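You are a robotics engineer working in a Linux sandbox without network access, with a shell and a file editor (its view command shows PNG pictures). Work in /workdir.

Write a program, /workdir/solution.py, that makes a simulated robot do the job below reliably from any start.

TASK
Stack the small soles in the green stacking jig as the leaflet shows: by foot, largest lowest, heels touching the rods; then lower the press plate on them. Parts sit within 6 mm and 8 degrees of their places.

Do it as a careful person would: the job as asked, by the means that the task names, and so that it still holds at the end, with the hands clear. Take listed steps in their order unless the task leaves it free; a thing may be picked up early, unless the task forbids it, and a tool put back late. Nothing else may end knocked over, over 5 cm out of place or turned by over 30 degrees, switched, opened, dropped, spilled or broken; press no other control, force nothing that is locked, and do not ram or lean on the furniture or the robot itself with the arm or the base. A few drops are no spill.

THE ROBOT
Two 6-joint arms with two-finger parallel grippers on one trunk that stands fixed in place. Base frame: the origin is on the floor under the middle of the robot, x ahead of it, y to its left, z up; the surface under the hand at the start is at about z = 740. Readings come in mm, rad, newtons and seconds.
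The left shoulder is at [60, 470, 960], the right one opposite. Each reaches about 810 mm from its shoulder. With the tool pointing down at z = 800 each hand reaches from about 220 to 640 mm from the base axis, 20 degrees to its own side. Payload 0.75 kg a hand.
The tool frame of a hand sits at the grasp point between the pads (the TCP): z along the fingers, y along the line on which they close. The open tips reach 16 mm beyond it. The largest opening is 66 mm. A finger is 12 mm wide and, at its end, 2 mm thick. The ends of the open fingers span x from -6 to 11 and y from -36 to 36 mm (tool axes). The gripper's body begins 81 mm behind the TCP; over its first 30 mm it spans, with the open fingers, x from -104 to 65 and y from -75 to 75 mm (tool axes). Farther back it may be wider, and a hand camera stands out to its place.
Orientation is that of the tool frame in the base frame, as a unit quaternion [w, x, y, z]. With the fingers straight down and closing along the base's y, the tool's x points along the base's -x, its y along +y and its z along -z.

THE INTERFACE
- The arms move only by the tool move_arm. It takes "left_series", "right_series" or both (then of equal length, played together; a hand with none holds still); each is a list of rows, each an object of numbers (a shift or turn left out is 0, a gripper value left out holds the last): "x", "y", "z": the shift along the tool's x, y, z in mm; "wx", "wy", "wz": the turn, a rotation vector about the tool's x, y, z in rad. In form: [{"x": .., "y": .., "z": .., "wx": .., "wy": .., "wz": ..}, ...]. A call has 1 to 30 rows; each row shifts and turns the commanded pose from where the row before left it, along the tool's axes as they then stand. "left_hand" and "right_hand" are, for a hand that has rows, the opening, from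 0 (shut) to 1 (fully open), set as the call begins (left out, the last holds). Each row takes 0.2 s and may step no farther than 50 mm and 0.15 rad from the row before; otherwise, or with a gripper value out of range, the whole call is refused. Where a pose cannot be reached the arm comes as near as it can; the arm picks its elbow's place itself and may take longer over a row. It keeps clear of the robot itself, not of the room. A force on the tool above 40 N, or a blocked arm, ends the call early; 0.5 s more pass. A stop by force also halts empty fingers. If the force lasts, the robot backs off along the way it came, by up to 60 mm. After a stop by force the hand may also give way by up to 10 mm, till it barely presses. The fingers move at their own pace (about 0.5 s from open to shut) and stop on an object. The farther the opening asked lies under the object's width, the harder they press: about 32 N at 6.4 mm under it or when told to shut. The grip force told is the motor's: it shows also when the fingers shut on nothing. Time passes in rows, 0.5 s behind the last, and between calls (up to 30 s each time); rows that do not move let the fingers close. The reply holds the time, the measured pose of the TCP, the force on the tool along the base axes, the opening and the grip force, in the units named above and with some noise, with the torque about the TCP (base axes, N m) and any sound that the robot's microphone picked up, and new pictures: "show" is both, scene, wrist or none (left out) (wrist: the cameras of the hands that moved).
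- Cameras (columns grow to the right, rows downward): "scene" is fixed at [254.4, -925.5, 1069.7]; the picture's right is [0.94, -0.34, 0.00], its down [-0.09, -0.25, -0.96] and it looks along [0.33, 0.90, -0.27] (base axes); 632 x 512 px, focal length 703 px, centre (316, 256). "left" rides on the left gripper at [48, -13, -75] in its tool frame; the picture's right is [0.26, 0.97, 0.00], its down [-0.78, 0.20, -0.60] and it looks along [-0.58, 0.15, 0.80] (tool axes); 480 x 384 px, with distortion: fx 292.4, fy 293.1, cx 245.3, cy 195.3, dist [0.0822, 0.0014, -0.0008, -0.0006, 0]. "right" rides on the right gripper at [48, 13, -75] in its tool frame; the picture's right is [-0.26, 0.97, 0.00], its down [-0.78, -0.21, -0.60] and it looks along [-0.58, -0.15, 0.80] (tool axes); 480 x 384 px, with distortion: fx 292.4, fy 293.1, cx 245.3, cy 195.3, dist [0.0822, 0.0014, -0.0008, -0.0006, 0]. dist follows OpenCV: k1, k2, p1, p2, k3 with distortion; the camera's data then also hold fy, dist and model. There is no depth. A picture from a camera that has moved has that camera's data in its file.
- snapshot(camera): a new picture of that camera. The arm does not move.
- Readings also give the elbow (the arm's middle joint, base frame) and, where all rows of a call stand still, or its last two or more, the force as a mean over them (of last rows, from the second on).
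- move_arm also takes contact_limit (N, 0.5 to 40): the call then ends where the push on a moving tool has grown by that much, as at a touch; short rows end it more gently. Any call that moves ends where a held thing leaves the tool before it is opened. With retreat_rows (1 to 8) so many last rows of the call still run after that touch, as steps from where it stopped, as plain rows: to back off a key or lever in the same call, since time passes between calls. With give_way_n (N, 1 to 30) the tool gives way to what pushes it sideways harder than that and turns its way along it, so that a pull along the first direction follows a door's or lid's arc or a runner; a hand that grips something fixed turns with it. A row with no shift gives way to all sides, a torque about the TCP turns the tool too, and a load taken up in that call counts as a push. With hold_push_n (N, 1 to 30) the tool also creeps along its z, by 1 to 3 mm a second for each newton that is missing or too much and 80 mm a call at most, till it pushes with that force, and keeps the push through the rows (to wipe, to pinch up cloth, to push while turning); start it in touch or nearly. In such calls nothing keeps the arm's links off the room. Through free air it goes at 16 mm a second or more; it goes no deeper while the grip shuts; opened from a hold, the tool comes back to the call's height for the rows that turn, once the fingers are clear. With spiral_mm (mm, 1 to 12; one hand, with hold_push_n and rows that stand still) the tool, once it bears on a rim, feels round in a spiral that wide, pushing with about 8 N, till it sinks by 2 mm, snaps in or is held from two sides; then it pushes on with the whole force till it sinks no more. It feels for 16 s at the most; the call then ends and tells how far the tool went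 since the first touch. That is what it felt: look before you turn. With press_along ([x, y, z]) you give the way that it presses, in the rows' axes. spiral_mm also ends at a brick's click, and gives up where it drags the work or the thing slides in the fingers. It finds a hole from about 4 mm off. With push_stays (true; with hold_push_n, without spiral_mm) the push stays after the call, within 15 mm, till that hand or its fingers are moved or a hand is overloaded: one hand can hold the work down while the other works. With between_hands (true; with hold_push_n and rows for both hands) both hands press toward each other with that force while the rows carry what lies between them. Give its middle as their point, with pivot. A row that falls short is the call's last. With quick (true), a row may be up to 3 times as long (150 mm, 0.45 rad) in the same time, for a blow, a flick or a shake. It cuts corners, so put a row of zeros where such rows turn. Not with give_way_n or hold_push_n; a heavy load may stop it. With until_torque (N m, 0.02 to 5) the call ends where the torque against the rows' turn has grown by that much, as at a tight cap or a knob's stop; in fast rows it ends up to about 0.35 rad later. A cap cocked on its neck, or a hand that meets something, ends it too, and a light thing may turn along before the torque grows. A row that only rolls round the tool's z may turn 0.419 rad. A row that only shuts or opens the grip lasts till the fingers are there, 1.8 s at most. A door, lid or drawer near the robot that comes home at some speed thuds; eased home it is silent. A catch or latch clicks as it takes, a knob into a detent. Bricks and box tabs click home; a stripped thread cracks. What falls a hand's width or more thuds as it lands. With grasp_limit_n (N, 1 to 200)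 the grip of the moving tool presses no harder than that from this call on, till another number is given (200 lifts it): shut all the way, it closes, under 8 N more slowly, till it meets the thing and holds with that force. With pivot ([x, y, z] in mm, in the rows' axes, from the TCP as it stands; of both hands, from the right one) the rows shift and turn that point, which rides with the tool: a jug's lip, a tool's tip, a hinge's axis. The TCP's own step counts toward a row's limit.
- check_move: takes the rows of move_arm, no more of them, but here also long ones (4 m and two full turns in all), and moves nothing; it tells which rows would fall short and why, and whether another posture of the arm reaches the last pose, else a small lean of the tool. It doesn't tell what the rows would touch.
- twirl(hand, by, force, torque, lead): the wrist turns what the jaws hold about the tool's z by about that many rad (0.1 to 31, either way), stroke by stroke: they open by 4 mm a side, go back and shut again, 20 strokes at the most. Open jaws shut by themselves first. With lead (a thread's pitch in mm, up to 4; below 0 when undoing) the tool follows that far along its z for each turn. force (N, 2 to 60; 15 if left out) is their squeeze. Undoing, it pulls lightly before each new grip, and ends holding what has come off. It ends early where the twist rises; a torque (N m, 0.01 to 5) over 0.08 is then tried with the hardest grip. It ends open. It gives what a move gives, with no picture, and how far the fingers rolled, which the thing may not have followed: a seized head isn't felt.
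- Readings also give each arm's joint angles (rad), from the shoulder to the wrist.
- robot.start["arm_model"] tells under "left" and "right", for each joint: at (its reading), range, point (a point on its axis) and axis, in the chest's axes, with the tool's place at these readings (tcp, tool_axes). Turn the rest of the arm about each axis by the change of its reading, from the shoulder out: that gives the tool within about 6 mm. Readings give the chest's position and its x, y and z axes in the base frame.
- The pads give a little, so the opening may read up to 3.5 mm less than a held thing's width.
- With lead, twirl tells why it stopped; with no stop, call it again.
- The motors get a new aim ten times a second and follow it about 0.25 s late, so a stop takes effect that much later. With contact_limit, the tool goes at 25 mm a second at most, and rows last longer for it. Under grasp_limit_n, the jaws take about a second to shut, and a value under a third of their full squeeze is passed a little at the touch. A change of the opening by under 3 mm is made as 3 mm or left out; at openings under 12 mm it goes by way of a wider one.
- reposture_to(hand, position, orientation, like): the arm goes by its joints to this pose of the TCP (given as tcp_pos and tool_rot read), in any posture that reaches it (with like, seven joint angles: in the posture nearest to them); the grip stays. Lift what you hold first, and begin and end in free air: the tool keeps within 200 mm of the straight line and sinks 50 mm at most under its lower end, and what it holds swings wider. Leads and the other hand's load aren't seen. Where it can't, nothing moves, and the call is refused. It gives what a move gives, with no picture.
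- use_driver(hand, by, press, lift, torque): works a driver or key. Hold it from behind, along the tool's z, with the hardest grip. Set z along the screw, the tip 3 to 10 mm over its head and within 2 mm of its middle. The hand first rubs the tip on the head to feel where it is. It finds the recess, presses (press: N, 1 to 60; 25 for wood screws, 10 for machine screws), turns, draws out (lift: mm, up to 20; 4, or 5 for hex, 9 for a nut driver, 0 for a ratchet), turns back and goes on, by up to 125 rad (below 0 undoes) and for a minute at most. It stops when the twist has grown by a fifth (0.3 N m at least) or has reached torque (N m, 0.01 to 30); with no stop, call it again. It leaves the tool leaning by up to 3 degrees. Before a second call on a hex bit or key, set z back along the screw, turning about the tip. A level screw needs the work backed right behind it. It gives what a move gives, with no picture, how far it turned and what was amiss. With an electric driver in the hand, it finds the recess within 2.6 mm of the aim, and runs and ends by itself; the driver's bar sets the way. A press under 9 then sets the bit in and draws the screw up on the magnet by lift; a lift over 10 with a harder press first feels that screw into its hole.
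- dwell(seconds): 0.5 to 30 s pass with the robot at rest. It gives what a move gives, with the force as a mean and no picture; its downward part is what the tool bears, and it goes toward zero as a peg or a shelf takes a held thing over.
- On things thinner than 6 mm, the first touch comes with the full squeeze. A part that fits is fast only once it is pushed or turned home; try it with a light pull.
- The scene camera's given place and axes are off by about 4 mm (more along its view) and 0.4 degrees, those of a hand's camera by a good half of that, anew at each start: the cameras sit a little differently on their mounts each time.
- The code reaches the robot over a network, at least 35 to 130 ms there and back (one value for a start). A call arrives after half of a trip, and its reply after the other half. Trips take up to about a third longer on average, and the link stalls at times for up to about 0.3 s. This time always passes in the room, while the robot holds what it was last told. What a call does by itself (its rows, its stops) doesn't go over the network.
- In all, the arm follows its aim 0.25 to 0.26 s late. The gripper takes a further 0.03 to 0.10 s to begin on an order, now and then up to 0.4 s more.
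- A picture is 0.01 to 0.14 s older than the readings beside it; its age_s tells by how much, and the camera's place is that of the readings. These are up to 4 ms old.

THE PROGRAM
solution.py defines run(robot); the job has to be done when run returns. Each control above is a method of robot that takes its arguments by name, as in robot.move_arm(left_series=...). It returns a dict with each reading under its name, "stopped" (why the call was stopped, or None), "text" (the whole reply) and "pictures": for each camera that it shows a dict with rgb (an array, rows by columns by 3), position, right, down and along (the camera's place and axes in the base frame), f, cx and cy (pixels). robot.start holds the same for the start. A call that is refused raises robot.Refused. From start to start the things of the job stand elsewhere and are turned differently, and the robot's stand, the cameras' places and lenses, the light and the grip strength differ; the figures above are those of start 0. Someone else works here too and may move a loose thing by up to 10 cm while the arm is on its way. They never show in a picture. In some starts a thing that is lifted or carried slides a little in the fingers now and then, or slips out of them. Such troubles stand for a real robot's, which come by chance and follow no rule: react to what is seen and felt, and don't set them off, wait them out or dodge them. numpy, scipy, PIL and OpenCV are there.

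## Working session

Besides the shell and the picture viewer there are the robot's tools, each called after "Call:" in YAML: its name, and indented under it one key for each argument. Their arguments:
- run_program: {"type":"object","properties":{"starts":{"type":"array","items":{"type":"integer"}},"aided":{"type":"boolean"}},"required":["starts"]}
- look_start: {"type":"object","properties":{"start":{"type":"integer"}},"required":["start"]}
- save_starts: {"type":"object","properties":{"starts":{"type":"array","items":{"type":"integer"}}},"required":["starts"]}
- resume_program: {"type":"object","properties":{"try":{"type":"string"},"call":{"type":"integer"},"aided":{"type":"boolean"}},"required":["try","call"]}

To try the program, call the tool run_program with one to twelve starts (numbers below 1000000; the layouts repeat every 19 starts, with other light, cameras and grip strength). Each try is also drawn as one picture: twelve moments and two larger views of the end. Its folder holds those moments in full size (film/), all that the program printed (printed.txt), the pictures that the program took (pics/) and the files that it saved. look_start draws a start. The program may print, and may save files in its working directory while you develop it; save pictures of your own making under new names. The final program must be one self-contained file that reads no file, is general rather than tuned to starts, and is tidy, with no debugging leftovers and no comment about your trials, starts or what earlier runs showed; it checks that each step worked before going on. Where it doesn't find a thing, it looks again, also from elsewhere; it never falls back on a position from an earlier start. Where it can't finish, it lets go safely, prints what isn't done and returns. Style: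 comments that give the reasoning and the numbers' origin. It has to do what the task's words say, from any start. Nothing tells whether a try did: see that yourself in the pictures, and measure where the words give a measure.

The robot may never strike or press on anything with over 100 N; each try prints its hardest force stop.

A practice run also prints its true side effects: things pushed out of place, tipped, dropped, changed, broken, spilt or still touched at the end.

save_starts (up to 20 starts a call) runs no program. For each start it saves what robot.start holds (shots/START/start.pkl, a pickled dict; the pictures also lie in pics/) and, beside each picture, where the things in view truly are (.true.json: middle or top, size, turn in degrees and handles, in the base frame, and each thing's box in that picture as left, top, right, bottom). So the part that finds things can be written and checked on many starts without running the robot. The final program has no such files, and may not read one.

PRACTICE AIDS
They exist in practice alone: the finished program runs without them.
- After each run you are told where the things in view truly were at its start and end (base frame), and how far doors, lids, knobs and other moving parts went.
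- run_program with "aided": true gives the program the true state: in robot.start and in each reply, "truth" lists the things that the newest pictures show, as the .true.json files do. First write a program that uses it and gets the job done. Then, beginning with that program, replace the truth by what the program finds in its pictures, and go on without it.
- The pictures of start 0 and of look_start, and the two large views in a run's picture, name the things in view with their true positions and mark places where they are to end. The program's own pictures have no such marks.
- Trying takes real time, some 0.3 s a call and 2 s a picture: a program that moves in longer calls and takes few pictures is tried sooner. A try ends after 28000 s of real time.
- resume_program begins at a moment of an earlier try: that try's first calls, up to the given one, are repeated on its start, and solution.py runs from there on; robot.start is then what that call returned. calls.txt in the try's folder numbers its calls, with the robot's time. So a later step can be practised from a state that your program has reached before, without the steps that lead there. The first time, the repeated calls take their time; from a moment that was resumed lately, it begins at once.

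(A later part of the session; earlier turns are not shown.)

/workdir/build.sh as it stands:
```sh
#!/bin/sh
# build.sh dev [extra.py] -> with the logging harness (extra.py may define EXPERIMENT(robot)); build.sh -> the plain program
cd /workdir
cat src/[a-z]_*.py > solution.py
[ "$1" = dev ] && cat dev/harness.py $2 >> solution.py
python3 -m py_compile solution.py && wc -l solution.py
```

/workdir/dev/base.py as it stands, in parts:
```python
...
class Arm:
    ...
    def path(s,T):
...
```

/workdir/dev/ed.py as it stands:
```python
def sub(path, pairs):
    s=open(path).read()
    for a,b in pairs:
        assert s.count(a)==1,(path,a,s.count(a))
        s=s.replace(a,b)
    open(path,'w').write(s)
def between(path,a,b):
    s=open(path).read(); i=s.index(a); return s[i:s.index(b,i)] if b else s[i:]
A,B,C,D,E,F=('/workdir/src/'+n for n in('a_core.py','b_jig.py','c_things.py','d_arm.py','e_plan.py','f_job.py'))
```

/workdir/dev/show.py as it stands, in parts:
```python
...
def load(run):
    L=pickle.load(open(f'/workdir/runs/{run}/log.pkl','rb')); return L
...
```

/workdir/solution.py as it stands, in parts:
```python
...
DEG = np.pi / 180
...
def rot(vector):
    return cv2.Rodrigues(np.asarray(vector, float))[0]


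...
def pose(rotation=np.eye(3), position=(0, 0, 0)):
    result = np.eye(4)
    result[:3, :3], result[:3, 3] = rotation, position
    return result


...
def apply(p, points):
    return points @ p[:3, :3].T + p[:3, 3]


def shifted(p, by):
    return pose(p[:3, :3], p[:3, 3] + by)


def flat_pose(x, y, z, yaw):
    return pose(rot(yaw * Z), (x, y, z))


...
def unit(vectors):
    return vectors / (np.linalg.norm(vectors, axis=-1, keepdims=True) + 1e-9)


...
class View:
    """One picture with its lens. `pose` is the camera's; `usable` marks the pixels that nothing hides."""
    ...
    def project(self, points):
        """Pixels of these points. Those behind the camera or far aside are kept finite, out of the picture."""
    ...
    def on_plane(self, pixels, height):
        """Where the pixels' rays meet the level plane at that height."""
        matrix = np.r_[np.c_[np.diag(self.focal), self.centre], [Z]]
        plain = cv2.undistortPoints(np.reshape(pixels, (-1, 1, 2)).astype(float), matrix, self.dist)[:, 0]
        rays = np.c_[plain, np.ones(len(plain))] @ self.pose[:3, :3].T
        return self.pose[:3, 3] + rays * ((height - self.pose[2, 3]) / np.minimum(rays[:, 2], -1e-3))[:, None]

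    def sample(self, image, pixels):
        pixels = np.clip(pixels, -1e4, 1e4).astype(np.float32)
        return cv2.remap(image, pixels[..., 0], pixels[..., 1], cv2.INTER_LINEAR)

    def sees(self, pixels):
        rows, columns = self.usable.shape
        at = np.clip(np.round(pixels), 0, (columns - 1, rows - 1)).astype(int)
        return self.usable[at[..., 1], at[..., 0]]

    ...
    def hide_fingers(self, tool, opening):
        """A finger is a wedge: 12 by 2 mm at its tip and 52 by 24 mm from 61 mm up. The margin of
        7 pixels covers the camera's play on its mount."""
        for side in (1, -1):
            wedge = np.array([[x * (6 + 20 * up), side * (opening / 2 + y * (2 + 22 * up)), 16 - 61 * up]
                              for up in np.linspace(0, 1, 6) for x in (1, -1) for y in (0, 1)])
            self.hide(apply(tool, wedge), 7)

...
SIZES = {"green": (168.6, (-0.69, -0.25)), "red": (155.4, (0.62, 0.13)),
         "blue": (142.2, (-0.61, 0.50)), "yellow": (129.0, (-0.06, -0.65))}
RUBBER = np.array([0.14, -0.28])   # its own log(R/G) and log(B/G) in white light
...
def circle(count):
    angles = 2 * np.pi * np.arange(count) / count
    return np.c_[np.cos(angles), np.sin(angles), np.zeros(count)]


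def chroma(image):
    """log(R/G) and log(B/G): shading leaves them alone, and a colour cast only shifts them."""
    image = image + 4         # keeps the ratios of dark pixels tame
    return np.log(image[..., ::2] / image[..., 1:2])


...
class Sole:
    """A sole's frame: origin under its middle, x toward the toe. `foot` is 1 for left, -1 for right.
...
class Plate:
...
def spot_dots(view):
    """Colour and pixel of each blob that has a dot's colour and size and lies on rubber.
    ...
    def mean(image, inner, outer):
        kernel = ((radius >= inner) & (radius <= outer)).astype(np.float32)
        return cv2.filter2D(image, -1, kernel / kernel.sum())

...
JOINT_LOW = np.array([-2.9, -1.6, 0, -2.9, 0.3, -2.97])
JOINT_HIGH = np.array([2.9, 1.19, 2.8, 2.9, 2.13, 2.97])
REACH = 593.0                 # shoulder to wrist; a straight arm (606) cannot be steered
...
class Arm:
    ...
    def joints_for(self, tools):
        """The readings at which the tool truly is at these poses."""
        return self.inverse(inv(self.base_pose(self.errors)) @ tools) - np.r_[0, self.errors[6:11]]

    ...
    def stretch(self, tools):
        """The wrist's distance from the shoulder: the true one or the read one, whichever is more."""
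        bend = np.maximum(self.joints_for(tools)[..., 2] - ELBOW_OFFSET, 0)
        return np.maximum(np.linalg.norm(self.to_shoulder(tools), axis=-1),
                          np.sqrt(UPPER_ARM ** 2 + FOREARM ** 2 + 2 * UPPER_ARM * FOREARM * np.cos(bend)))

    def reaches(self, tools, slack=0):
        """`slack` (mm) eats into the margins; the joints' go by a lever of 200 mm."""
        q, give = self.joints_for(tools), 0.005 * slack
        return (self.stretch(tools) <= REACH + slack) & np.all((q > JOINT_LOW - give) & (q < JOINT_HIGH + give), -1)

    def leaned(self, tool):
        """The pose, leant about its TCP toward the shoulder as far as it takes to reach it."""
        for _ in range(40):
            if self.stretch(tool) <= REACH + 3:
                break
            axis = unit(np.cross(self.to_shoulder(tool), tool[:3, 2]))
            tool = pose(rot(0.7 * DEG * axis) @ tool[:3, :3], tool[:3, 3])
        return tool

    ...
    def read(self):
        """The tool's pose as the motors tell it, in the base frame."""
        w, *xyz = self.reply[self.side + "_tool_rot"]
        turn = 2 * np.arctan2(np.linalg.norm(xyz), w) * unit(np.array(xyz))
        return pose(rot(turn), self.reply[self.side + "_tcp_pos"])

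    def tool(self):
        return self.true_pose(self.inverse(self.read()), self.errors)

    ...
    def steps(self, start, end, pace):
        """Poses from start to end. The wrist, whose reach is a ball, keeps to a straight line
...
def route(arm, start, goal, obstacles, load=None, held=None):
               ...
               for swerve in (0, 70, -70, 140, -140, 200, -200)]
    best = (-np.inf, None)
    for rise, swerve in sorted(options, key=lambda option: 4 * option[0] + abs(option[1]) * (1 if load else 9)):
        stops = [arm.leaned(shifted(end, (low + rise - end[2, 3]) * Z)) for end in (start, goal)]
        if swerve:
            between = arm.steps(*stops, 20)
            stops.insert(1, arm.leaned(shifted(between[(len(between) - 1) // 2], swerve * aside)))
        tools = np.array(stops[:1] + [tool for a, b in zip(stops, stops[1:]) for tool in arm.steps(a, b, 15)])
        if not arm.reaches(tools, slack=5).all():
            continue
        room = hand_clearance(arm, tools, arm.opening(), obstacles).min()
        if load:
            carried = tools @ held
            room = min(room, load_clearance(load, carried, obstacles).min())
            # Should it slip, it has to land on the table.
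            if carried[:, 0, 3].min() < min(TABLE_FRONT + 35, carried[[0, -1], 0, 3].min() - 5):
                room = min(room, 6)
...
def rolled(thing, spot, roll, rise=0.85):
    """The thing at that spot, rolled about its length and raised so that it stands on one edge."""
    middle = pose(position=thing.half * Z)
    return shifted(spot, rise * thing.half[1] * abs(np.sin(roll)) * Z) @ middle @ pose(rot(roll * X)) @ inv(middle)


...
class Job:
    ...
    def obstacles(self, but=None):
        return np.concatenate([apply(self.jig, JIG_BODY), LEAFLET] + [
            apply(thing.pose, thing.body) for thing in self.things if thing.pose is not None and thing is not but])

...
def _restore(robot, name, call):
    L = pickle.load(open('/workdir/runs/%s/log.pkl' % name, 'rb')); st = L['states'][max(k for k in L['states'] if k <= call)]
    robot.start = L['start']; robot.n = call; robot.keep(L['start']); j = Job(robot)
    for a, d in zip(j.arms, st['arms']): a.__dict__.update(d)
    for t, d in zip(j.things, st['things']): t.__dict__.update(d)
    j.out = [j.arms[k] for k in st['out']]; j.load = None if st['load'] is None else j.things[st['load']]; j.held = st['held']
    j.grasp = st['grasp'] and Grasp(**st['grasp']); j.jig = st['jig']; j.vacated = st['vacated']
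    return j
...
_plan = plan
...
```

```bash
cd /workdir && grep -n -B22 -A14 "no free way" runs/038_start105/trace.txt | cut -c1-200; echo; grep -n -B8 -A8 "left the tool" runs/038_start109/trace.txt | cut -c1-200
```

```text
258-269   472       mv l descend [-199.    6.    6.] miss [ 1.2 -2.4  1.1] [-0.6 -0.2 -0.2] F [-1.2, 2.8, 1.3] o 65.7 st486
259-272   476       mv l pick [-199.    6.   51.] miss [-0.2  1.9 -1.8] [ 0.3 -0.   0.1] F [0.6, -0.1, -4.2] o 32.0 st488
260-273   476    fit regard red-dot left sole v64 n48 s0.91 sc38 (-191.5 36.2 28.5 y75.0 r0.3 p-1.1) d(3.3 0.1 0.8 y0.2 r0.1 p-1.3) true(-191 37 28.5 y75 t1)
261-274   483       mv l travel [-12.  54.  68.] miss [3.8 0.9 1.5] [-0.4 -0.5  0.2] F [-3.1, 2.1, 0.2] o 32.0 st590
262-275   483    fit regard red-dot left sole v65 n53 s0.98 sc42 (20.6 54.3 49.0 y0.5 r-0.4 p-0.5) d(-0.0 -0.1 0.2 y0.3 r0.1 p0.0) true(22 54 49.5 y0 t0)
263-276   485       mv l stack [-39.  54.  62.] miss [-3.1 -1.3 -3.2] [ 0.3  0.4 -0.2] F [8.0, -5.2, -1.5] o 32.0 st568
264-277   486       mv l descend [-39.  54.  56.] miss [-1.6 -0.1  0.5] [ 0.2  0.3 -0. ] F [-1.6, 1.6, 0.2] o 32.0 st568
265-278   487       mv l descend [-39.  54.  51.] miss [ 0.6  0.6 -0.2] [-0.1 -0.2  0. ] F [1.0, -0.9, 0.2] o 32.0 st567
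266-279   488       mv l descend [-39.  54.  46.] miss [ 2.7 -0.8  2.4] [-0.3 -0.4  0. ] F [-1.3, 0.6, 0.4] o 32.0 st567
267-280   489       mv l descend [-39.  54.  42.] miss [-1.   1.7 -0.3] [0.1 0.2 0. ] F [-0.2, -0.3, 1.2] o 32.0 st567
268-281   489    fit regard red-dot left sole v66 n48 s0.89 sc36 (-11.0 55.4 20.9 y-0.1 r0.2 p0.0) d(0.1 0.1 0.3 y-0.2 r0.1 p-0.2) true(-10 55 20.5 y-1 t1)
269-289   499 LETGO red-dot left sole goal (-3.7 0.5 3.5 y0.1 r0.2 p0.1)
270-291   503       mv l let_go [-33.  55. 103.] miss [ 0.4 -1.4 -0.8] [ 0.3  0.3 -0.1] F [1.3, -0.4, -2.4] o 63.5 st579
271-292   505       mv l travel [ 31.  64. 148.] miss [-2.5  2.7 -2.2] [0.1 0.2 0.4] F [5.3, -3.2, -0.4] o 63.5 st588
272-293   505    fit track red-dot left sole v67 n136 s0.97 sc100 (-10.2 53.8 18.0 y1.1 r-1.3 p-0.2) d(-1.7 0.3 -1.0 y1.1 r-1.3 p-0.2) true(-9 55 18.5 y1 t0)
273-293   505    fit level red-dot left sole v67 n136 s0.97 sc95 (-10.2 54.2 18.0 y1.1 r-0.0 p-0.0) d(0.0 0.3 0.1 y0.0 r1.3 p0.2) true(-9 55 18.5 y1 t0)
274-293   505    fit fit_in jig v67 n111 s0.99 sc105 (-0.1 -0.3 0.2 y-0.0 r-0.0 p-0.0) d(-0.5 -0.3 0.2 y-0.0 r-0.0 p-0.0) 
275-293   505 CHECK red-dot left sole ok (-1.3 1.0 -1.0 y1.1 r-0.0 p-0.0) jig (-0.1 -0.3 0.0 y-0.0 r0.0 p-0.0)
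276-294   509       mv l travel [ 26. 390. 130.] miss [1.2 0.2 2.9] [-0.2 -0.3 -0.1] F [0.4, -0.6, 1.5] o 63.5 st442
277-295   509    fit track red-dot right sole v68 n140 s1.00 sc123 (16.8 371.3 -5.6 y2.5 r0.2 p-0.2) d(-0.2 0.0 -1.1 y-0.0 r0.2 p-0.2) true(19 372 -5.5 y2 t0)
278-295   509    fit level red-dot right sole v68 n140 s1.00 sc122 (16.8 371.2 -5.7 y2.5 r0.0 p-0.0) d(0.0 -0.1 -0.1 y-0.0 r-0.2 p0.2) true(19 372 -5.5 y2 t0)
279-295   509 PLAN red-dot right sole left F x-26 lean20/0 roll0 relay(-192.0 30.0 -14.0 y75.0 r0.0 p-0.0)
280:295   509 TROUBLE the left arm has no free way
281-296   512       mv l recover [ 27. 391. 158.] miss [-1.4 -0.5 -2.2] [ 0.   0.1 -0.1] F [0.2, -0.7, -2.6] o 63.5 st449
282-297   514       mv l recover [ 26. 390. 180.] miss [ 0.4 -0.1  0.8] [-0.   0.2 -0.1] F [1.0, -1.0, -1.9] o 63.5 st456
283-298   515       mv l travel [ 26. 390. 128.] miss [-0.1 -0.8  0.2] [ 0.2 -0.1  0.2] F [0.5, 0.8, 2.0] o 63.5 st441
284-299   515    fit track red-dot right sole v69 n140 s1.00 sc120 (16.7 371.3 -5.6 y2.4 r0.2 p0.0) d(-0.2 0.0 0.2 y-0.1 r0.2 p0.0) true(19 372 -5.5 y2 t0)
285-299   515    fit level red-dot right sole v69 n140 s1.00 sc120 (16.7 371.2 -5.6 y2.4 r0.0 p0.0) d(-0.0 -0.0 -0.0 y0.0 r-0.2 p-0.0) true(19 372 -5.5 y2 t0)
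286-299   515 PLAN red-dot right sole left U x-26 lean0/0 roll0 relay(-192.0 30.0 -14.0 y75.0 r0.0 p-0.0)
287-300   523       mv l travel [ -9. 370.  75.] miss [ 2.5 -1.7  1.2] [-0.2 -0.4 -0.4] F [0.2, 1.2, 2.0] o 63.5 st480
288-303   525    fit track red-dot right sole v70 n125 s1.00 sc103 (17.2 371.4 -5.0 y2.4 r0.1 p0.3) d(0.6 0.1 0.6 y-0.0 r0.1 p0.3) true(19 372 -5.5 y2 t0)
289-304   527       mv l descend [ -8. 370.  58.] miss [ 1.  -0.2  2. ] [-0.2 -0.   0.1] F [0.5, 0.2, 1.7] o 63.5 st480
290-305   529       mv l descend [ -8. 370.  49.] miss [ 0.5  1.1 -1.2] [0.3 0.2 0.1] F [-0.2, -0.2, 1.6] o 63.5 st479
291-306   530       mv l descend [ -8. 370.  42.] miss [-0.   0.  -0.3] [-0.1 -0.2  0.2] F [0.9, 0.0, 2.2] o 63.5 st479
292-307   530    fit track red-dot right sole v71 n128 s1.00 sc102 (17.9 371.4 -4.5 y2.5 r0.1 p0.2) d(0.7 0.0 0.5 y0.1 r0.0 p-0.1) true(19 372 -5.5 y2 t0)
293-308   531       mv l descend [ -8. 370.  36.] miss [1.  0.9 1.2] [ 0.1 -0.3  0.1] F [-3.0, 0.7, 1.0] o 63.5 st478
294-309   533       mv l descend [ -8. 370.  29.] miss [-1.1  0.9 -1.5] [0.1 0.3 0.1] F [-0.4, 0.5, 1.3] o 63.5 st478

465-556   895       mv r descend [-135. -293.   53.] miss [ 0.  -1.4 -0.1] [-0.1 -0.4  0.2] F [0.1, 0.7, 1.9] o 47.2 st302
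466-557   895    fit track press plate v111 n74 s1.00 sc59 (-138.8 -292.7 0.6 y1.6 r0.0 p0.1) d(0.6 0.2 0.1 y0.0 r0.0 p-0.0) true(-139 -293 2.0 y2 t0)
467-558   896       mv r descend [-135. -293.   46.] miss [ 0.3 -1.2  0.1] [ 0.2 -0.2  0.3] F [-1.9, -0.8, 1.8] o 47.2 st302
468-559   897       mv r descend [-135. -293.   39.] miss [0.5 0.  0.1] [-0.1  0.1 -0.1] F [-2.7, -1.7, 2.6] o 47.2 st301
469-560   899       mv r descend [-135. -293.   33.] miss [-0.2  0.2 -0.7] [-0.1  0.3 -0. ] F [0.0, 0.3, 1.0] o 47.2 st301
470-561   900       mv r descend [-135. -293.   27.] miss [-0.2  0.3  1.2] [-0.1  0.3  0.1] F [0.0, 0.2, 1.7] o 47.2 st300
471-564   904       mv r pick [-135. -293.   72.] miss [-2.  -1.6 -3.6] [-0.1  0.1  0.2] F [0.1, 0.8, -6.1] o 31.0 st306
472-565   904    fit regard press plate v112 n44 s0.98 sc37 (-141.5 -294.2 40.6 y1.7 r-0.1 p-0.0) d(-0.6 0.2 -1.4 y0.0 r0.1 p-0.2) true(-141 -294 42.0 y2 t0)
473:566   907 TROUBLE the right arm stopped: stopped in row 9 (right hand): the held thing left the tool; the commanded pose is now the measured one
474-566   907       mv r travel [-50.  -0. 156.] miss [ -57.5 -201.2    3.8] [-0.1 -0.7  1.1] F [0.5, -0.4, -0.4] o 0.0 st585
475-569   912       mv r recover [-107. -202.  185.] miss [-1.  -1.2 -3. ] [-0.3  0.4  0. ] F [1.0, 0.4, -2.4] o 46.4 st414
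476-570   914       mv r recover [-108. -203.  207.] miss [-0.1  0.3 -1.4] [-0.1  0.   0.1] F [0.6, 0.8, -2.4] o 46.4 st424
477-573   918       mv r travel [ -60. -255.  241.] miss [-1.  -1.1  2. ] [-0.3  0.1 -0.2] F [3.4, 2.0, 0.1] o 65.9 st406
478-574   918    fit search press plate v113 n98 s1.00 sc92 (-123.8 -242.5 0.2 y4.1 r-4.5 p0.4) d(0.0 0.0 0.0 y-0.0 r0.0 p0.0) true(-122 -241 2.0 y4 t5)
479-575   923       mv r travel [-111. -306.  112.] miss [3.7 1.1 0.8] [ 0.2 -0.3 -0.2] F [0.1, -0.5, 1.7] o 65.9 st370
480-576   923    fit track press plate v114 n139 s0.98 sc115 (-123.2 -242.0 0.4 y4.1 r-4.7 p0.4) d(0.5 0.4 0.2 y-0.0 r-0.2 p0.0) true(-122 -241 2.0 y4 t5)
481-576   923 PLAN press plate right F x8 lean15/-0 roll0 goal
```

```bash
cd /workdir && cat > /tmp/r1.py <<'EOF'
import sys,pickle
sys.path.insert(0,'/workdir')
import solution as S
from solution import *
np.set_printoptions(precision=2,suppress=True,linewidth=160)
class R:
    def keep(s,r): pass
r=R()
j=S._restore(r,'038_start105',294)
th=j.soles[3]
th.pose=flat_pose(16.8,371.2,-5.7,2.5*DEG)
arm,g,roll,spot=S._plan(th,j.arms,j.obstacles(th),j.vacated,False)
goal=arm.leaned(shifted(rolled(th,th.pose,roll,rise=.4)@g.tool,60*Z))
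print(goal, arm.joints_for(goal), arm.joints_for(arm.tool()))
for h in (0,30,60,90,120): print(h,arm.joints_for(shifted(goal,(h-60)*Z)),arm.reaches(shifted(goal,(h-60)*Z),5))
for t in arm.steps(arm.tool(),shifted(goal,(arm.tool()[2,3]-goal[2,3])*Z),60): print(arm.joints_for(t),arm.reaches(t,5))
EOF
python3 /tmp/r1.py; grep -c TROUBLE runs/0{17,19,20,23,27,28,29}_*/trace.txt | tr '\n' ' ' | sed 's#runs/##g;s#/trace.txt##g'; echo; cat runs/0{17,19,20,23,27,28,29,38}_*/trace.txt | grep TROUBLE | sed 's/.*TROUBLE//; s/row [0-9]*//; s/the [a-z]*-dot [a-z]* sole/SOLE/' | cut -c1-90 | sort | uniq -c
```

```text
[[  0.94   0.04   0.34 -14.26]
 [  0.04  -1.     0.01 369.27]
 [  0.34  -0.    -0.94  76.39]
 [  0.     0.     0.     1.  ]] [-0.1   0.41  1.86  0.13  0.53  2.98] [-0.03  0.38  1.7   0.04  0.64  2.81]
0 [-0.1   0.55  1.88  0.17  0.37  2.94] True
30 [-0.1   0.48  1.88  0.15  0.45  2.96] True
60 [-0.1   0.41  1.86  0.13  0.53  2.98] True
90 [-0.1   0.35  1.84  0.12  0.61  2.99] True
120 [-0.1   0.29  1.81  0.11  0.7   3.  ] False
[-0.07  0.34  1.76  0.07  0.66  2.91] True
[-0.1   0.3   1.81  0.11  0.69  3.  ] False
017_start0:0 017_start10:0 017_start11:0 017_start3:1 019_start21:1 019_start23:4 019_start24:4 019_start25:1 019_start28:0 019_start32:1 019_start34:0 019_start36:1 020_start39:2 020_start43:0 020_start45:1 020_start46:1 020_start50:1 020_start52:3 020_start54:1 020_start56:5 023_start57:0 023_start60:0 023_start62:3 023_start63:0 023_start67:1 023_start73:0 027_start81:3 028_start76:0 028_start79:2 028_start82:1 028_start86:2 028_start92:1 028_start93:1 029_start86:2 
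     16  SOLE cannot be put there as it is held
     18  SOLE is no longer where it was
      1  the fingers did not close on SOLE
      1  the jig does not show clearly
      1  the left arm did not get where it was sent
      3  the left arm has no free way
      1  the left arm stopped: stopped in  (left hand): the held thing left the tool; the commande
      1  the press plate is not to be found
      2  the right arm finds no place to look from
      3  the right arm stopped: stopped in  (right hand): the held thing left the tool; the comman
```

```bash
cd /workdir && python3 -c "
import pickle
s=pickle.load(open('shots/0/start.pkl','rb'))
m=s['arm_model']['left']
print(m.keys() if isinstance(m,dict) else type(m))
for j in m['joints']: print(j['at'],j['range'])
m=s['arm_model']['right']
for j in m['joints']: print(j['at'],j['range'])
"; grep -h -B6 -A4 "did not get where\|finds no place\|not to be found" runs/0{17,19,20,23,27,28,29,38}_*/trace.txt | cut -c1-190
```

```text
dict_keys(['at', 'range', 'point', 'axis', 'slides', 'tcp', 'tool_axes'])
 66   143       mv r travel [-264. -473.  217.] miss [-1.3  0.4  0.3] [-0.4 -0.1 -0.1] F [2.0, -0.3, 2.1] o 66.0 st284
 68   146       mv r travel [  16. -393.  217.] miss [0.9 1.  1.1] [-0.1  0.3  0.2] F [-5.5, 0.5, -2.0] o 66.0 st499
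 69   146    fit search press plate v28 n37 s0.67 sc31 (306.2 -157.5 -5.3 y-70.8 r-0.6 p12.2) d(0.0 0.0 0.0 y0.0 r0.0 p0.0) true(-187 -259 -6.0 y178 t12)
 70   149       mv r travel [-114. -563.  217.] miss [-1.8 -1.3 -2.5] [ 0.3 -0.3 -0.3] F [4.7, -2.7, 1.6] o 66.0 st421
 72   151       mv r travel [-264. -603.  217.] miss [-0.9 -0.1  1.3] [-0.3  0.  -0. ] F [2.2, -3.5, -0.9] o 66.0 st345
 73   151    fit search green-dot left sole v30 n31 s0.74 sc20 (300.3 -165.8 0.3 y29.6 r-14.3 p5.1) d(0.0 0.0 0.0 y0.0 r-0.0 p0.0) true(29 -191 -5.5 y0 t0)
 73   151 TROUBLE the right arm finds no place to look from
 74   156       mv r travel [ 153. -559.  243.] miss [ 1.2  3.3 -0.4] [ 0.2  0.3 -0.1] F [-6.2, 1.9, -2.1] o 66.0 st574
 77   165       mv r park [-210. -332.  266.] miss [ 0.  -2.9 -0.6] [ 0.3 -0.6  0.4] F [3.3, 0.7, 0.8] o 66.0 st350
 78   168       mv l travel [ 38. 542. 218.] miss [-1.7  1.  -4.5] [0.1 0.5 0. ] F [0.7, -0.2, 2.1] o 66.0 st521
 80   171       mv l park [-217.  508.  266.] miss [ 1.  -0.1  0.6] [-0.1 -0.1 -0.2] F [3.9, -0.3, 1.6] o 66.0 st342
--
441   839       mv r travel [-264. -473.  217.] miss [ 0.2 -2.  -0. ] [-0.2  0.2 -0. ] F [0.2, 0.3, 0.1] o 66.0 st284
443   843       mv r travel [  16. -393.  217.] miss [ 1.1 -2.4 -1.8] [-0.1 -0.4  0.3] F [-5.5, 0.0, -1.2] o 66.0 st499
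445   845       mv r travel [-114. -563.  217.] miss [-1.6  1.2  1.4] [ 0.  -0.1 -0.4] F [4.2, -2.0, 0.3] o 66.0 st421
447   848       mv r travel [-264. -603.  217.] miss [-1.4  0.7  0.2] [0.2 0.5 0.1] F [1.0, -1.7, 1.1] o 66.0 st345
448   848    fit search green-dot left sole v139 n37 s0.90 sc32 (299.0 -166.9 3.4 y27.8 r-13.6 p1.0) d(0.0 0.0 0.0 y0.0 r-0.0 p0.0) true(-2 54 -0.5 y0 t0)
448   848    fit search green-dot right sole v139 n39 s0.83 sc26 (296.6 -166.9 3.4 y27.0 r-11.6 p3.2) d(0.0 0.0 0.0 y0.0 r0.0 p0.0) true(0 -53 -0.5 y1 t0)
448   848 TROUBLE the right arm finds no place to look from
449   852       mv r travel [ 153. -559.  243.] miss [1.2 0.8 2.3] [-0.2  0.1  0.1] F [-3.9, 1.5, -0.7] o 66.0 st574
452   861       mv r park [-210. -332.  266.] miss [ 1.5 -0.5 -0.6] [ 0.1 -0.4  0.1] F [2.9, 0.9, 1.0] o 66.0 st350
453   863       mv l travel [ 38. 542. 218.] miss [ 0.5  1.6 -0.8] [0.2 0.  0. ] F [0.4, -0.8, 2.1] o 66.0 st521
454   863 TROUBLE the press plate is not to be found
455   865       mv l recover [ 39. 544. 217.] miss [-0.1  0.  -0.4] [0.  0.1 0. ] F [0.1, -0.2, 1.1] o 66.0 st521
456   870       mv l travel [-116.   -0.  241.] miss [-3.5 -0.8  0.8] [-0.4  0.2 -0.1] F [-2.3, 4.4, -1.0] o 66.0 st551
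458   872       mv l travel [-57.  68. 247.] miss [ 5.3  2.1 -0.6] [0.1 0.1 0.7] F [-5.5, 5.6, -2.0] o 66.0 st573
461   879       mv l park [-217.  508.  266.] miss [ 1.  -1.7  0.4] [ 0.1 -0.3 -0.5] F [2.5, -0.6, 1.1] o 66.0 st342
--
330   599    fit track blue-dot left sole v89 n107 s0.88 sc71 (-15.8 49.8 37.5 y-4.2 r0.1 p0.3) d(0.7 0.2 0.4 y-0.0 r0.1 p0.3) true(-16 50 37.5 y-4 t0)
331   601       mv l pick [-41.  54.  87.] miss [-2.1 -0.7 -1.9] [ 0.3  0.2 -0. ] F [1.1, -2.4, 1.5] o 60.0 st593
332   602       mv l settle [-41.  54.  87.] miss [-0.8  1.2 -3.1] [ 0.3  0.4 -0. ] F [3.6, -3.6, -2.0] o 60.0 st593
333   603       mv l settle [-41.  54.  87.] miss [-0.8  1.  -1.4] [0.1 0.3 0.1] F [2.0, -1.1, -1.9] o 60.0 st593
334   604       mv l settle [-41.  54.  87.] miss [ 1.6  0.1 -0.7] [-0.2 -0.4  0.3] F [-3.6, 4.2, -0.3] o 60.0 st593
335   605       mv l settle [-41.  54.  87.] miss [ 1.2 -0.1  4.3] [-0.  -0.2 -0. ] F [-2.4, 2.9, -0.4] o 60.0 st593
336   606 TROUBLE the left arm did not get where it was sent
336   606       mv l settle [-41.  54.  87.] miss [-1.7  2.3 -9.2] [ 0.2  0.5 -0. ] F [3.3, -3.8, 0.3] o 60.0 st593
337   608       mv l recover [-43.  56. 102.] miss [-1.4 -0.2  1.7] [-0.  0. -0.] F [-0.4, -0.6, -1.4] o 60.0 st595
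338   609       mv l recover [-44.  56. 129.] miss [-1.3  1.3 -2.9] [ 0.2  0.4 -0.1] F [7.7, -8.5, -0.1] o 60.0 st594
340   615       mv l travel [-48. -15. 150.] miss [-0.1  0.  -2.7] [ 0.1 -0.1 -0.2] F [2.7, -3.1, -0.9] o 66.1 st566Traceback (most recent call last):
  File "<string>", line 6, in <module>
    for j in m['joints']: print(j['at'],j['range'])
             ~^^^^^^^^^^
KeyError: 'joints'
```

```bash
cd /workdir && python3 -c "
import pickle
s=pickle.load(open('shots/0/start.pkl','rb'))
for k in ('left','right'):
  m=s['arm_model'][k]; print(m['at'],m['range'])
"
```

```text
[0.95522, 0.52168, 0.0, 0.96412, 0.00209, 1.67412, 0.95033] [[-3.05433, 3.05433], [-1.81514, 1.22173], [0.0, 0.0], [0.03491, 3.10669], [-3.05433, 3.05433], [-1.8326, 2.19911], [-3.05433, 3.05433]]
[0.74456, 0.27018, 0.0, 1.45019, 0.00175, 1.43693, 0.74002] [[-3.05433, 3.05433], [-1.81514, 1.22173], [0.0, 0.0], [0.03491, 3.10669], [-3.05433, 3.05433], [-1.8326, 2.19911], [-3.05433, 3.05433]]
```

```bash
cd /workdir && cat > /tmp/ed4.py <<'EOF'
exec(open('/workdir/dev/ed.py').read())
sub(D, [
(between(D, '    def reaches(self, tools, slack=0):', '    def leaned(self, tool):'),
"""    def reaches(self, tools, passing=False):
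        \"\"\"Poses that are only passed through need not be met exactly, and may use up the margins.\"\"\"
        q, slack, give = self.joints_for(tools), 5 * passing, 0.09 * passing
        return (self.stretch(tools) <= REACH + slack) & np.all((q > JOINT_LOW - give) & (q < JOINT_HIGH + give), -1)

"""),
])
sub(E, [("arm.reaches(tools, slack=5)", "arm.reaches(tools, passing=True)")])
EOF
python3 /tmp/ed4.py && ./build.sh && grep -n "slack" solution.py
cat > /tmp/c1.py <<'EOF'
import sys,pickle,json,glob,os
sys.path.insert(0,'/workdir')
from solution import *
np.set_printoptions(precision=2,suppress=True)
res=[];stats=[]
soles={s.name:s for s in [Sole(c,f) for c in SIZES for f in (1,-1)]}
for d in sorted(glob.glob('shots/*/start.pkl')):
    k=d.split('/')[1]
    st=pickle.load(open(d,'rb')); TT={}
    for cam in ('scene','left','right'):
        T=json.load(open(f'shots/{k}/pics/000_{cam}.true.json'))
        T=T if isinstance(T,list) else T.get('things',T)
        TT.update({t['name']:t for t in T})
    jig=np.r_[TT['stacking jig']['centre'][:2],754]
    for cam in ('left','right'):
        v=View(st['pictures'][cam])
        w,*xyz=st[cam+'_tool_rot']; tool=pose(rot(2*np.arctan2(np.linalg.norm(xyz),w)*unit(np.array(xyz))),st[cam+'_tcp_pos']); v.hide_fingers(tool,66)
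        v.pose=shifted(v.pose,-jig)
        dots=list(spot_dots(v))
        stats.append((k,cam,v.image[v.usable].mean(),v.image.max()))
        for n,t in TT.items():
            if n not in soles: continue
            s=soles[n]; p=flat_pose(*(np.array(t['centre'])-jig-9.5*Z),(t['yaw']+90)*DEG)
            m=apply(p,s.mark)
            # well inside, allowing for the uncalibrated hand
            if v.sees(v.project(m+55*circle(12))).all() and v.sees(v.project(m+25*circle(12))).all():
                hit=[px for c,px in dots if c==s.colour and np.linalg.norm(v.on_plane(px,m[2])[0]-m)<60]
                if hit:
                    im=cv2.GaussianBlur(v.image,(0,0),1); ra=chroma(im); mid=v.on_plane(hit[0],m[2])[0]
                    ar=np.median(v.sample(ra,v.project(mid+17.5*circle(24))[None])[0],0); dd=np.median(v.sample(ra,v.project(mid+9*circle(24))[None])[0],0)
                    res.append((k,cam,n,1,np.linalg.norm(ar-RUBBER),np.linalg.norm(dd-RUBBER-SIZES[s.colour][1]),np.median(v.sample(im,v.project(mid+17.5*circle(24))[None])[0],0).max(),*(ar-RUBBER)))
                else: res.append((k,cam,n,0,0,0,0,0,0)); print('missed',k,cam,n,np.linalg.norm(v.pose[:3,3]-m).round())
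a=np.array([r[3:] for r in res],float); h=a[a[:,0]==1]
print(len(a),len(h)); print('rubber off',np.percentile(h[:,1],[50,90,99,100]),'dot off',np.percentile(h[:,2],[50,90,99,100]),'bright',np.percentile(h[:,3],[0,5,50,95,100]),'mean',h[:,4:].mean(0),h[:,4:].std(0))
print(sorted(stats,key=lambda s:s[2])[:3],sorted(stats,key=lambda s:s[2])[-3:])
EOF
python3 /tmp/c1.py
```

```text
1576 solution.py
727:        q, slack, give = self.joints_for(tools), 5 * passing, 0.09 * passing
728:        return (self.stretch(tools) <= REACH + slack) & np.all((q > JOINT_LOW - give) & (q < JOINT_HIGH + give), -1)
missed 200 right yellow-dot right sole 559.0
missed 210 left blue-dot right sole 350.0
287 285
rubber off [0.05 0.1  0.14 0.17] dot off [0.09 0.17 0.24 0.31] bright [122.74 145.12 167.99 208.28 238.03] mean [-0.01 -0.01] [0.03 0.06]
[('232', 'right', np.float32(85.95051), np.float32(195.0)), ('15', 'right', np.float32(93.716125), np.float32(189.0)), ('224', 'left', np.float32(95.256454), np.float32(224.0))] [('211', 'right', np.float32(167.64658), np.float32(255.0)), ('12', 'left', np.float32(169.75415), np.float32(255.0)), ('210', 'left', np.float32(238.41574), np.float32(255.0))]
```

```bash
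cd /workdir && python3 -c "
import cv2,numpy as np,glob
fs=['shots/210/pics/000_left.png','shots/210/pics/000_right.png','shots/210/pics/000_scene.png','shots/200/pics/000_right.png','shots/12/pics/000_left.png','shots/211/pics/000_right.png']
ims=[cv2.resize(cv2.imread(f),(480,384)) for f in fs]
cv2.imwrite('v/a.png',np.vstack([np.hstack(ims[:3]),np.hstack(ims[3:])]))"
```

```text
(no output)
```

View /workdir/v/a.png

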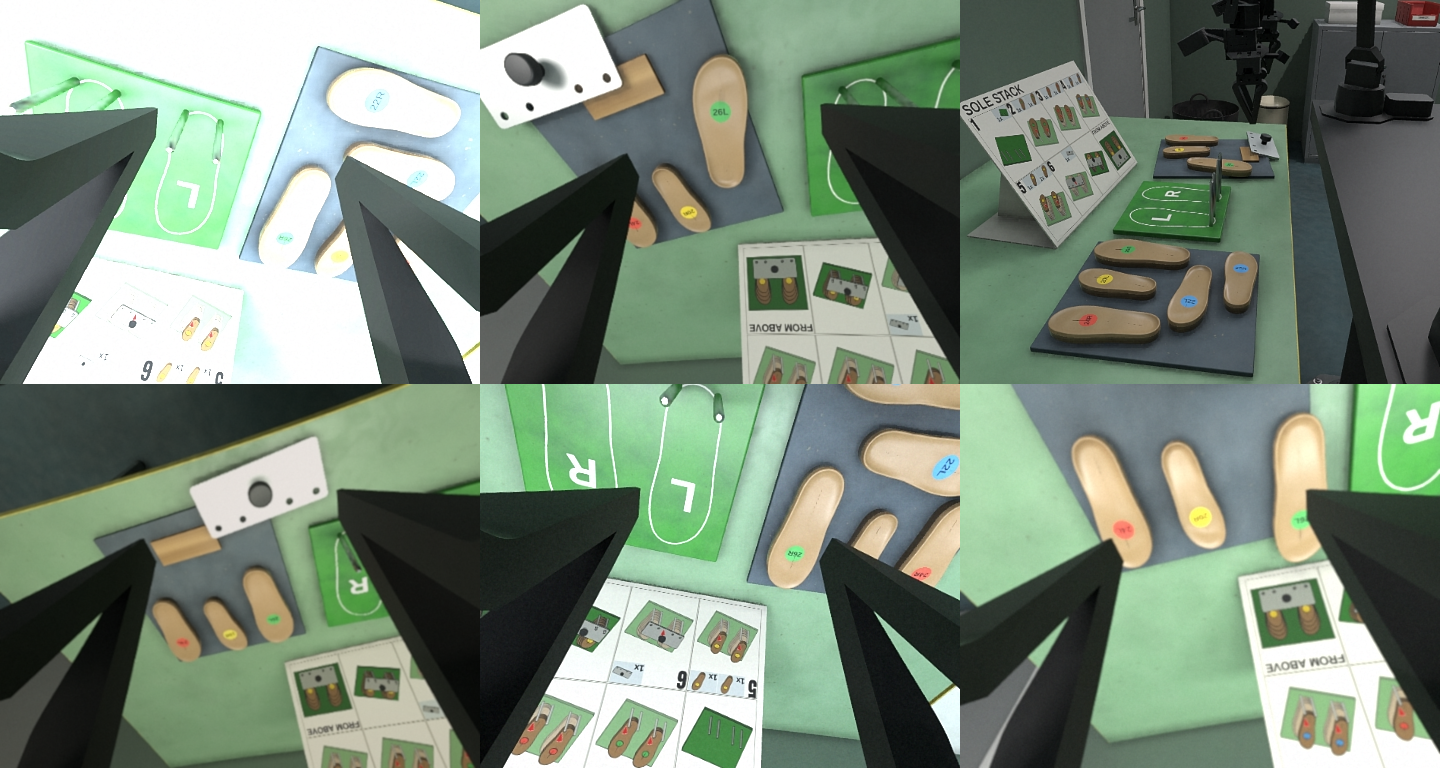

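```bash
cd /workdir && ./build.sh dev && cat > /tmp/c2.py <<'EOF'
import pickle,glob,numpy as np
r=[]
for d in sorted(glob.glob('shots/*/start.pkl')):
    st=pickle.load(open(d,'rb'))
    for cam in ('left','right'):
        im=np.asarray(st['pictures'][cam]['rgb']); r.append(((im.max(2)>=253).mean().round(2),im.mean().round(),d.split('/')[1],cam))
r.sort(); print(*[(float(a),float(b),c,d) for a,b,c,d in r[-10:]],sep='\n')
EOF
python3 /tmp/c2.py
```

```text
1693 solution.py
(0.05, 109.0, '210', 'right')
(0.05, 114.0, '6', 'right')
(0.05, 127.0, '255', 'right')
(0.06, 101.0, '257', 'right')
(0.06, 130.0, '12', 'right')
(0.07, 106.0, '219', 'right')
(0.07, 131.0, '204', 'right')
(0.08, 134.0, '12', 'left')
(0.09, 139.0, '211', 'right')
(0.64, 199.0, '210', 'left')
```

Call:
run_program:
  starts: [210,211,232]
  aided: true

```text
start 210: the program ran to its end; ended at 2126 s after 1099 calls; force stops 0; side effects: none; picture: runs/039_start210/film.png
truly, at the start (base frame, mm): red-dot right sole middle [517.0, 395.0, 758.0], turned -87.0 degrees; yellow-dot left sole middle [530.0, 305.0, 758.0], turned -94.0 degrees; green-dot right sole middle [512.0, 217.0, 758.0], turned -92.0 degrees; blue-dot left sole middle [408.0, 315.0, 758.0], turned -4.0 degrees; green-dot left sole middle [425.0, -194.0, 758.0], turned 82.0 degrees; yellow-dot right sole middle [523.0, -280.0, 758.0], turned -76.0 degrees; red-dot left sole middle [525.0, -371.0, 758.0], turned -84.0 degrees; blue-dot right sole middle [340.0, 264.0, 758.0], turned 179.0 degrees; press plate middle [320.0, -385.0, 767.0], turned 97.0 degrees; stacking jig middle [490.0, 20.0, 796.0], turned -90.0 degrees; press plate board middle [454.0, -291.0, 748.0], turned -81.0 degrees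; sole board middle [460.0, 305.0, 744.0], turned -90.0 degrees
truly, at the end (base frame, mm): red-dot right sole middle [517.0, 395.0, 758.0], turned -87.0 degrees; yellow-dot left sole middle [530.0, 305.0, 758.0], turned -94.0 degrees; green-dot right sole middle [512.0, 217.0, 758.0], turned -92.0 degrees; blue-dot left sole middle [408.0, 315.0, 758.0], turned -4.0 degrees; green-dot left sole middle [488.0, 75.0, 763.0], turned -89.0 degrees; yellow-dot right sole middle [523.0, -280.0, 758.0], turned -76.0 degrees; red-dot left sole middle [525.0, -371.0, 758.0], turned -84.0 degrees; blue-dot right sole middle [340.0, 264.0, 758.0], turned 179.0 degrees; press plate middle [320.0, -385.0, 767.0], turned 97.0 degrees; sole board middle [460.0, 305.0, 744.0], turned -90.0 degrees; press plate board middle [454.0, -291.0, 748.0], turned -81.0 degrees
the green-dot left sole is no longer where it was
the green-dot left sole is no longer where it was
the green-dot left sole is no longer where it was
the green-dot left sole is no longer where it was
the green-dot left sole is no longer where it was
the green-dot left sole is no longer where it was
the green-dot left sole is no longer where it was
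the green-dot left sole is no longer where it was
the green-dot left sole is no longer where it was
the green-dot left sole does not show well in the hand
the green-dot right sole is not to be found
the green-dot right sole is not to be found
the green-dot right sole is not to be found
the green-dot right sole is not to be found
the green-dot right sole is not to be found
the green-dot right sole is not to be found
the green-dot right sole is not to be found
the green-dot right sole is not to be found
the green-dot right sole is not to be found
the green-dot right sole is not to be found
the green-dot right sole is not to be found
the green-dot right sole is not to be found
the green-dot right sole is not to be found
the green-dot right sole is not to be found
the green-dot right sole is not to be found
the green-dot right sole is not to be found
Not done. Not in place: green-dot right sole, red-dot left sole, red-dot right sole, blue-dot left sole, blue-dot right sole, yellow-dot left sole, yellow-dot right sole, press plate
calls 1099 sim 2126 real 1029

start 211: the program ran to its end; ended at 911 s after 564 calls; force stops 0; side effects: none; picture: runs/039_start211/film.png
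truly, at the start (base frame, mm): red-dot right sole middle [512.0, 355.0, 758.0], turned -86.0 degrees; yellow-dot left sole middle [571.0, 278.0, 758.0], turned -88.0 degrees; green-dot right sole middle [510.0, 177.0, 758.0], turned -91.0 degrees; blue-dot left sole middle [404.0, 273.0, 758.0], turned -3.0 degrees; green-dot left sole middle [549.0, -203.0, 758.0], turned -91.0 degrees; yellow-dot right sole middle [520.0, -320.0, 758.0], turned -85.0 degrees; red-dot left sole middle [508.0, -410.0, 758.0], turned -93.0 degrees; blue-dot right sole middle [309.0, 215.0, 758.0], turned -166.0 degrees; press plate middle [373.0, -265.0, 773.0], turned 72.0 degrees; sole board middle [455.0, 264.0, 744.0], turned -89.0 degrees; press plate board middle [450.0, -320.0, 748.0], turned -90.0 degrees; stacking jig middle [490.0, -30.0, 796.0], turned -90.0 degrees; stacking leaflet middle [758.0, -87.0, 873.0], turned -92.0 degrees
truly, at the end (base frame, mm): red-dot right sole middle [481.0, -85.0, 782.0], turned -91.0 degrees; yellow-dot left sole middle [467.0, 23.0, 820.0], turned -91.0 degrees; green-dot right sole middle [488.0, -84.0, 763.0], turned -90.0 degrees; blue-dot left sole middle [474.0, 23.0, 801.0], turned -91.0 degrees; green-dot left sole middle [491.0, 23.0, 763.0], turned -91.0 degrees; yellow-dot right sole middle [466.0, -84.0, 820.0], turned -89.0 degrees; red-dot left sole middle [481.0, 23.0, 782.0], turned -91.0 degrees; blue-dot right sole middle [474.0, -84.0, 801.0], turned -90.0 degrees; press plate middle [435.0, -31.0, 847.0], turned -90.0 degrees; press plate board middle [450.0, -320.0, 748.0], turned -90.0 degrees; sole board middle [455.0, 264.0, 744.0], turned -89.0 degrees
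the red-dot left sole is no longer where it was
The soles are stacked and the press plate lies on them.
calls 564 sim 911 real 440

start 232: the program ran to its end; ended at 1082 s after 610 calls; force stops 0; side effects: none; picture: runs/039_start232/film.png
truly, at the start (base frame, mm): red-dot right sole middle [531.0, 331.0, 758.0], turned 49.0 degrees; yellow-dot left sole middle [520.0, 210.0, 758.0], turned -94.0 degrees; green-dot right sole middle [502.0, 122.0, 758.0], turned -92.0 degrees; blue-dot left sole middle [398.0, 220.0, 758.0], turned -4.0 degrees; green-dot left sole middle [519.0, -271.0, 758.0], turned -90.0 degrees; yellow-dot right sole middle [533.0, -360.0, 758.0], turned -87.0 degrees; red-dot left sole middle [534.0, -486.0, 758.0], turned 72.0 degrees; blue-dot right sole middle [330.0, 170.0, 758.0], turned 179.0 degrees; press plate middle [303.0, -339.0, 765.0], turned 88.0 degrees; stacking jig middle [490.0, -80.0, 796.0], turned -90.0 degrees; sole board middle [450.0, 210.0, 744.0], turned -90.0 degrees; press plate board middle [463.0, -357.0, 748.0], turned -92.0 degrees
truly, at the end (base frame, mm): red-dot right sole middle [484.0, -133.0, 782.0], turned -89.0 degrees; yellow-dot left sole middle [465.0, -26.0, 820.0], turned -89.0 degrees; green-dot right sole middle [488.0, -132.0, 763.0], turned -89.0 degrees; blue-dot left sole middle [474.0, -27.0, 801.0], turned -91.0 degrees; green-dot left sole middle [488.0, -28.0, 763.0], turned -92.0 degrees; yellow-dot right sole middle [464.0, -133.0, 820.0], turned -89.0 degrees; red-dot left sole middle [482.0, -27.0, 782.0], turned -90.0 degrees; blue-dot right sole middle [473.0, -133.0, 801.0], turned -89.0 degrees; press plate middle [436.0, -80.0,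 847.0], turned -90.0 degrees; press plate board middle [463.0, -357.0, 748.0], turned -92.0 degrees; sole board middle [450.0, 210.0, 744.0], turned -90.0 degrees
the green-dot left sole cannot be put there as it is held
the green-dot left sole cannot be put there as it is held
The soles are stacked and the press plate lies on them.
calls 610 sim 1082 real 508
```

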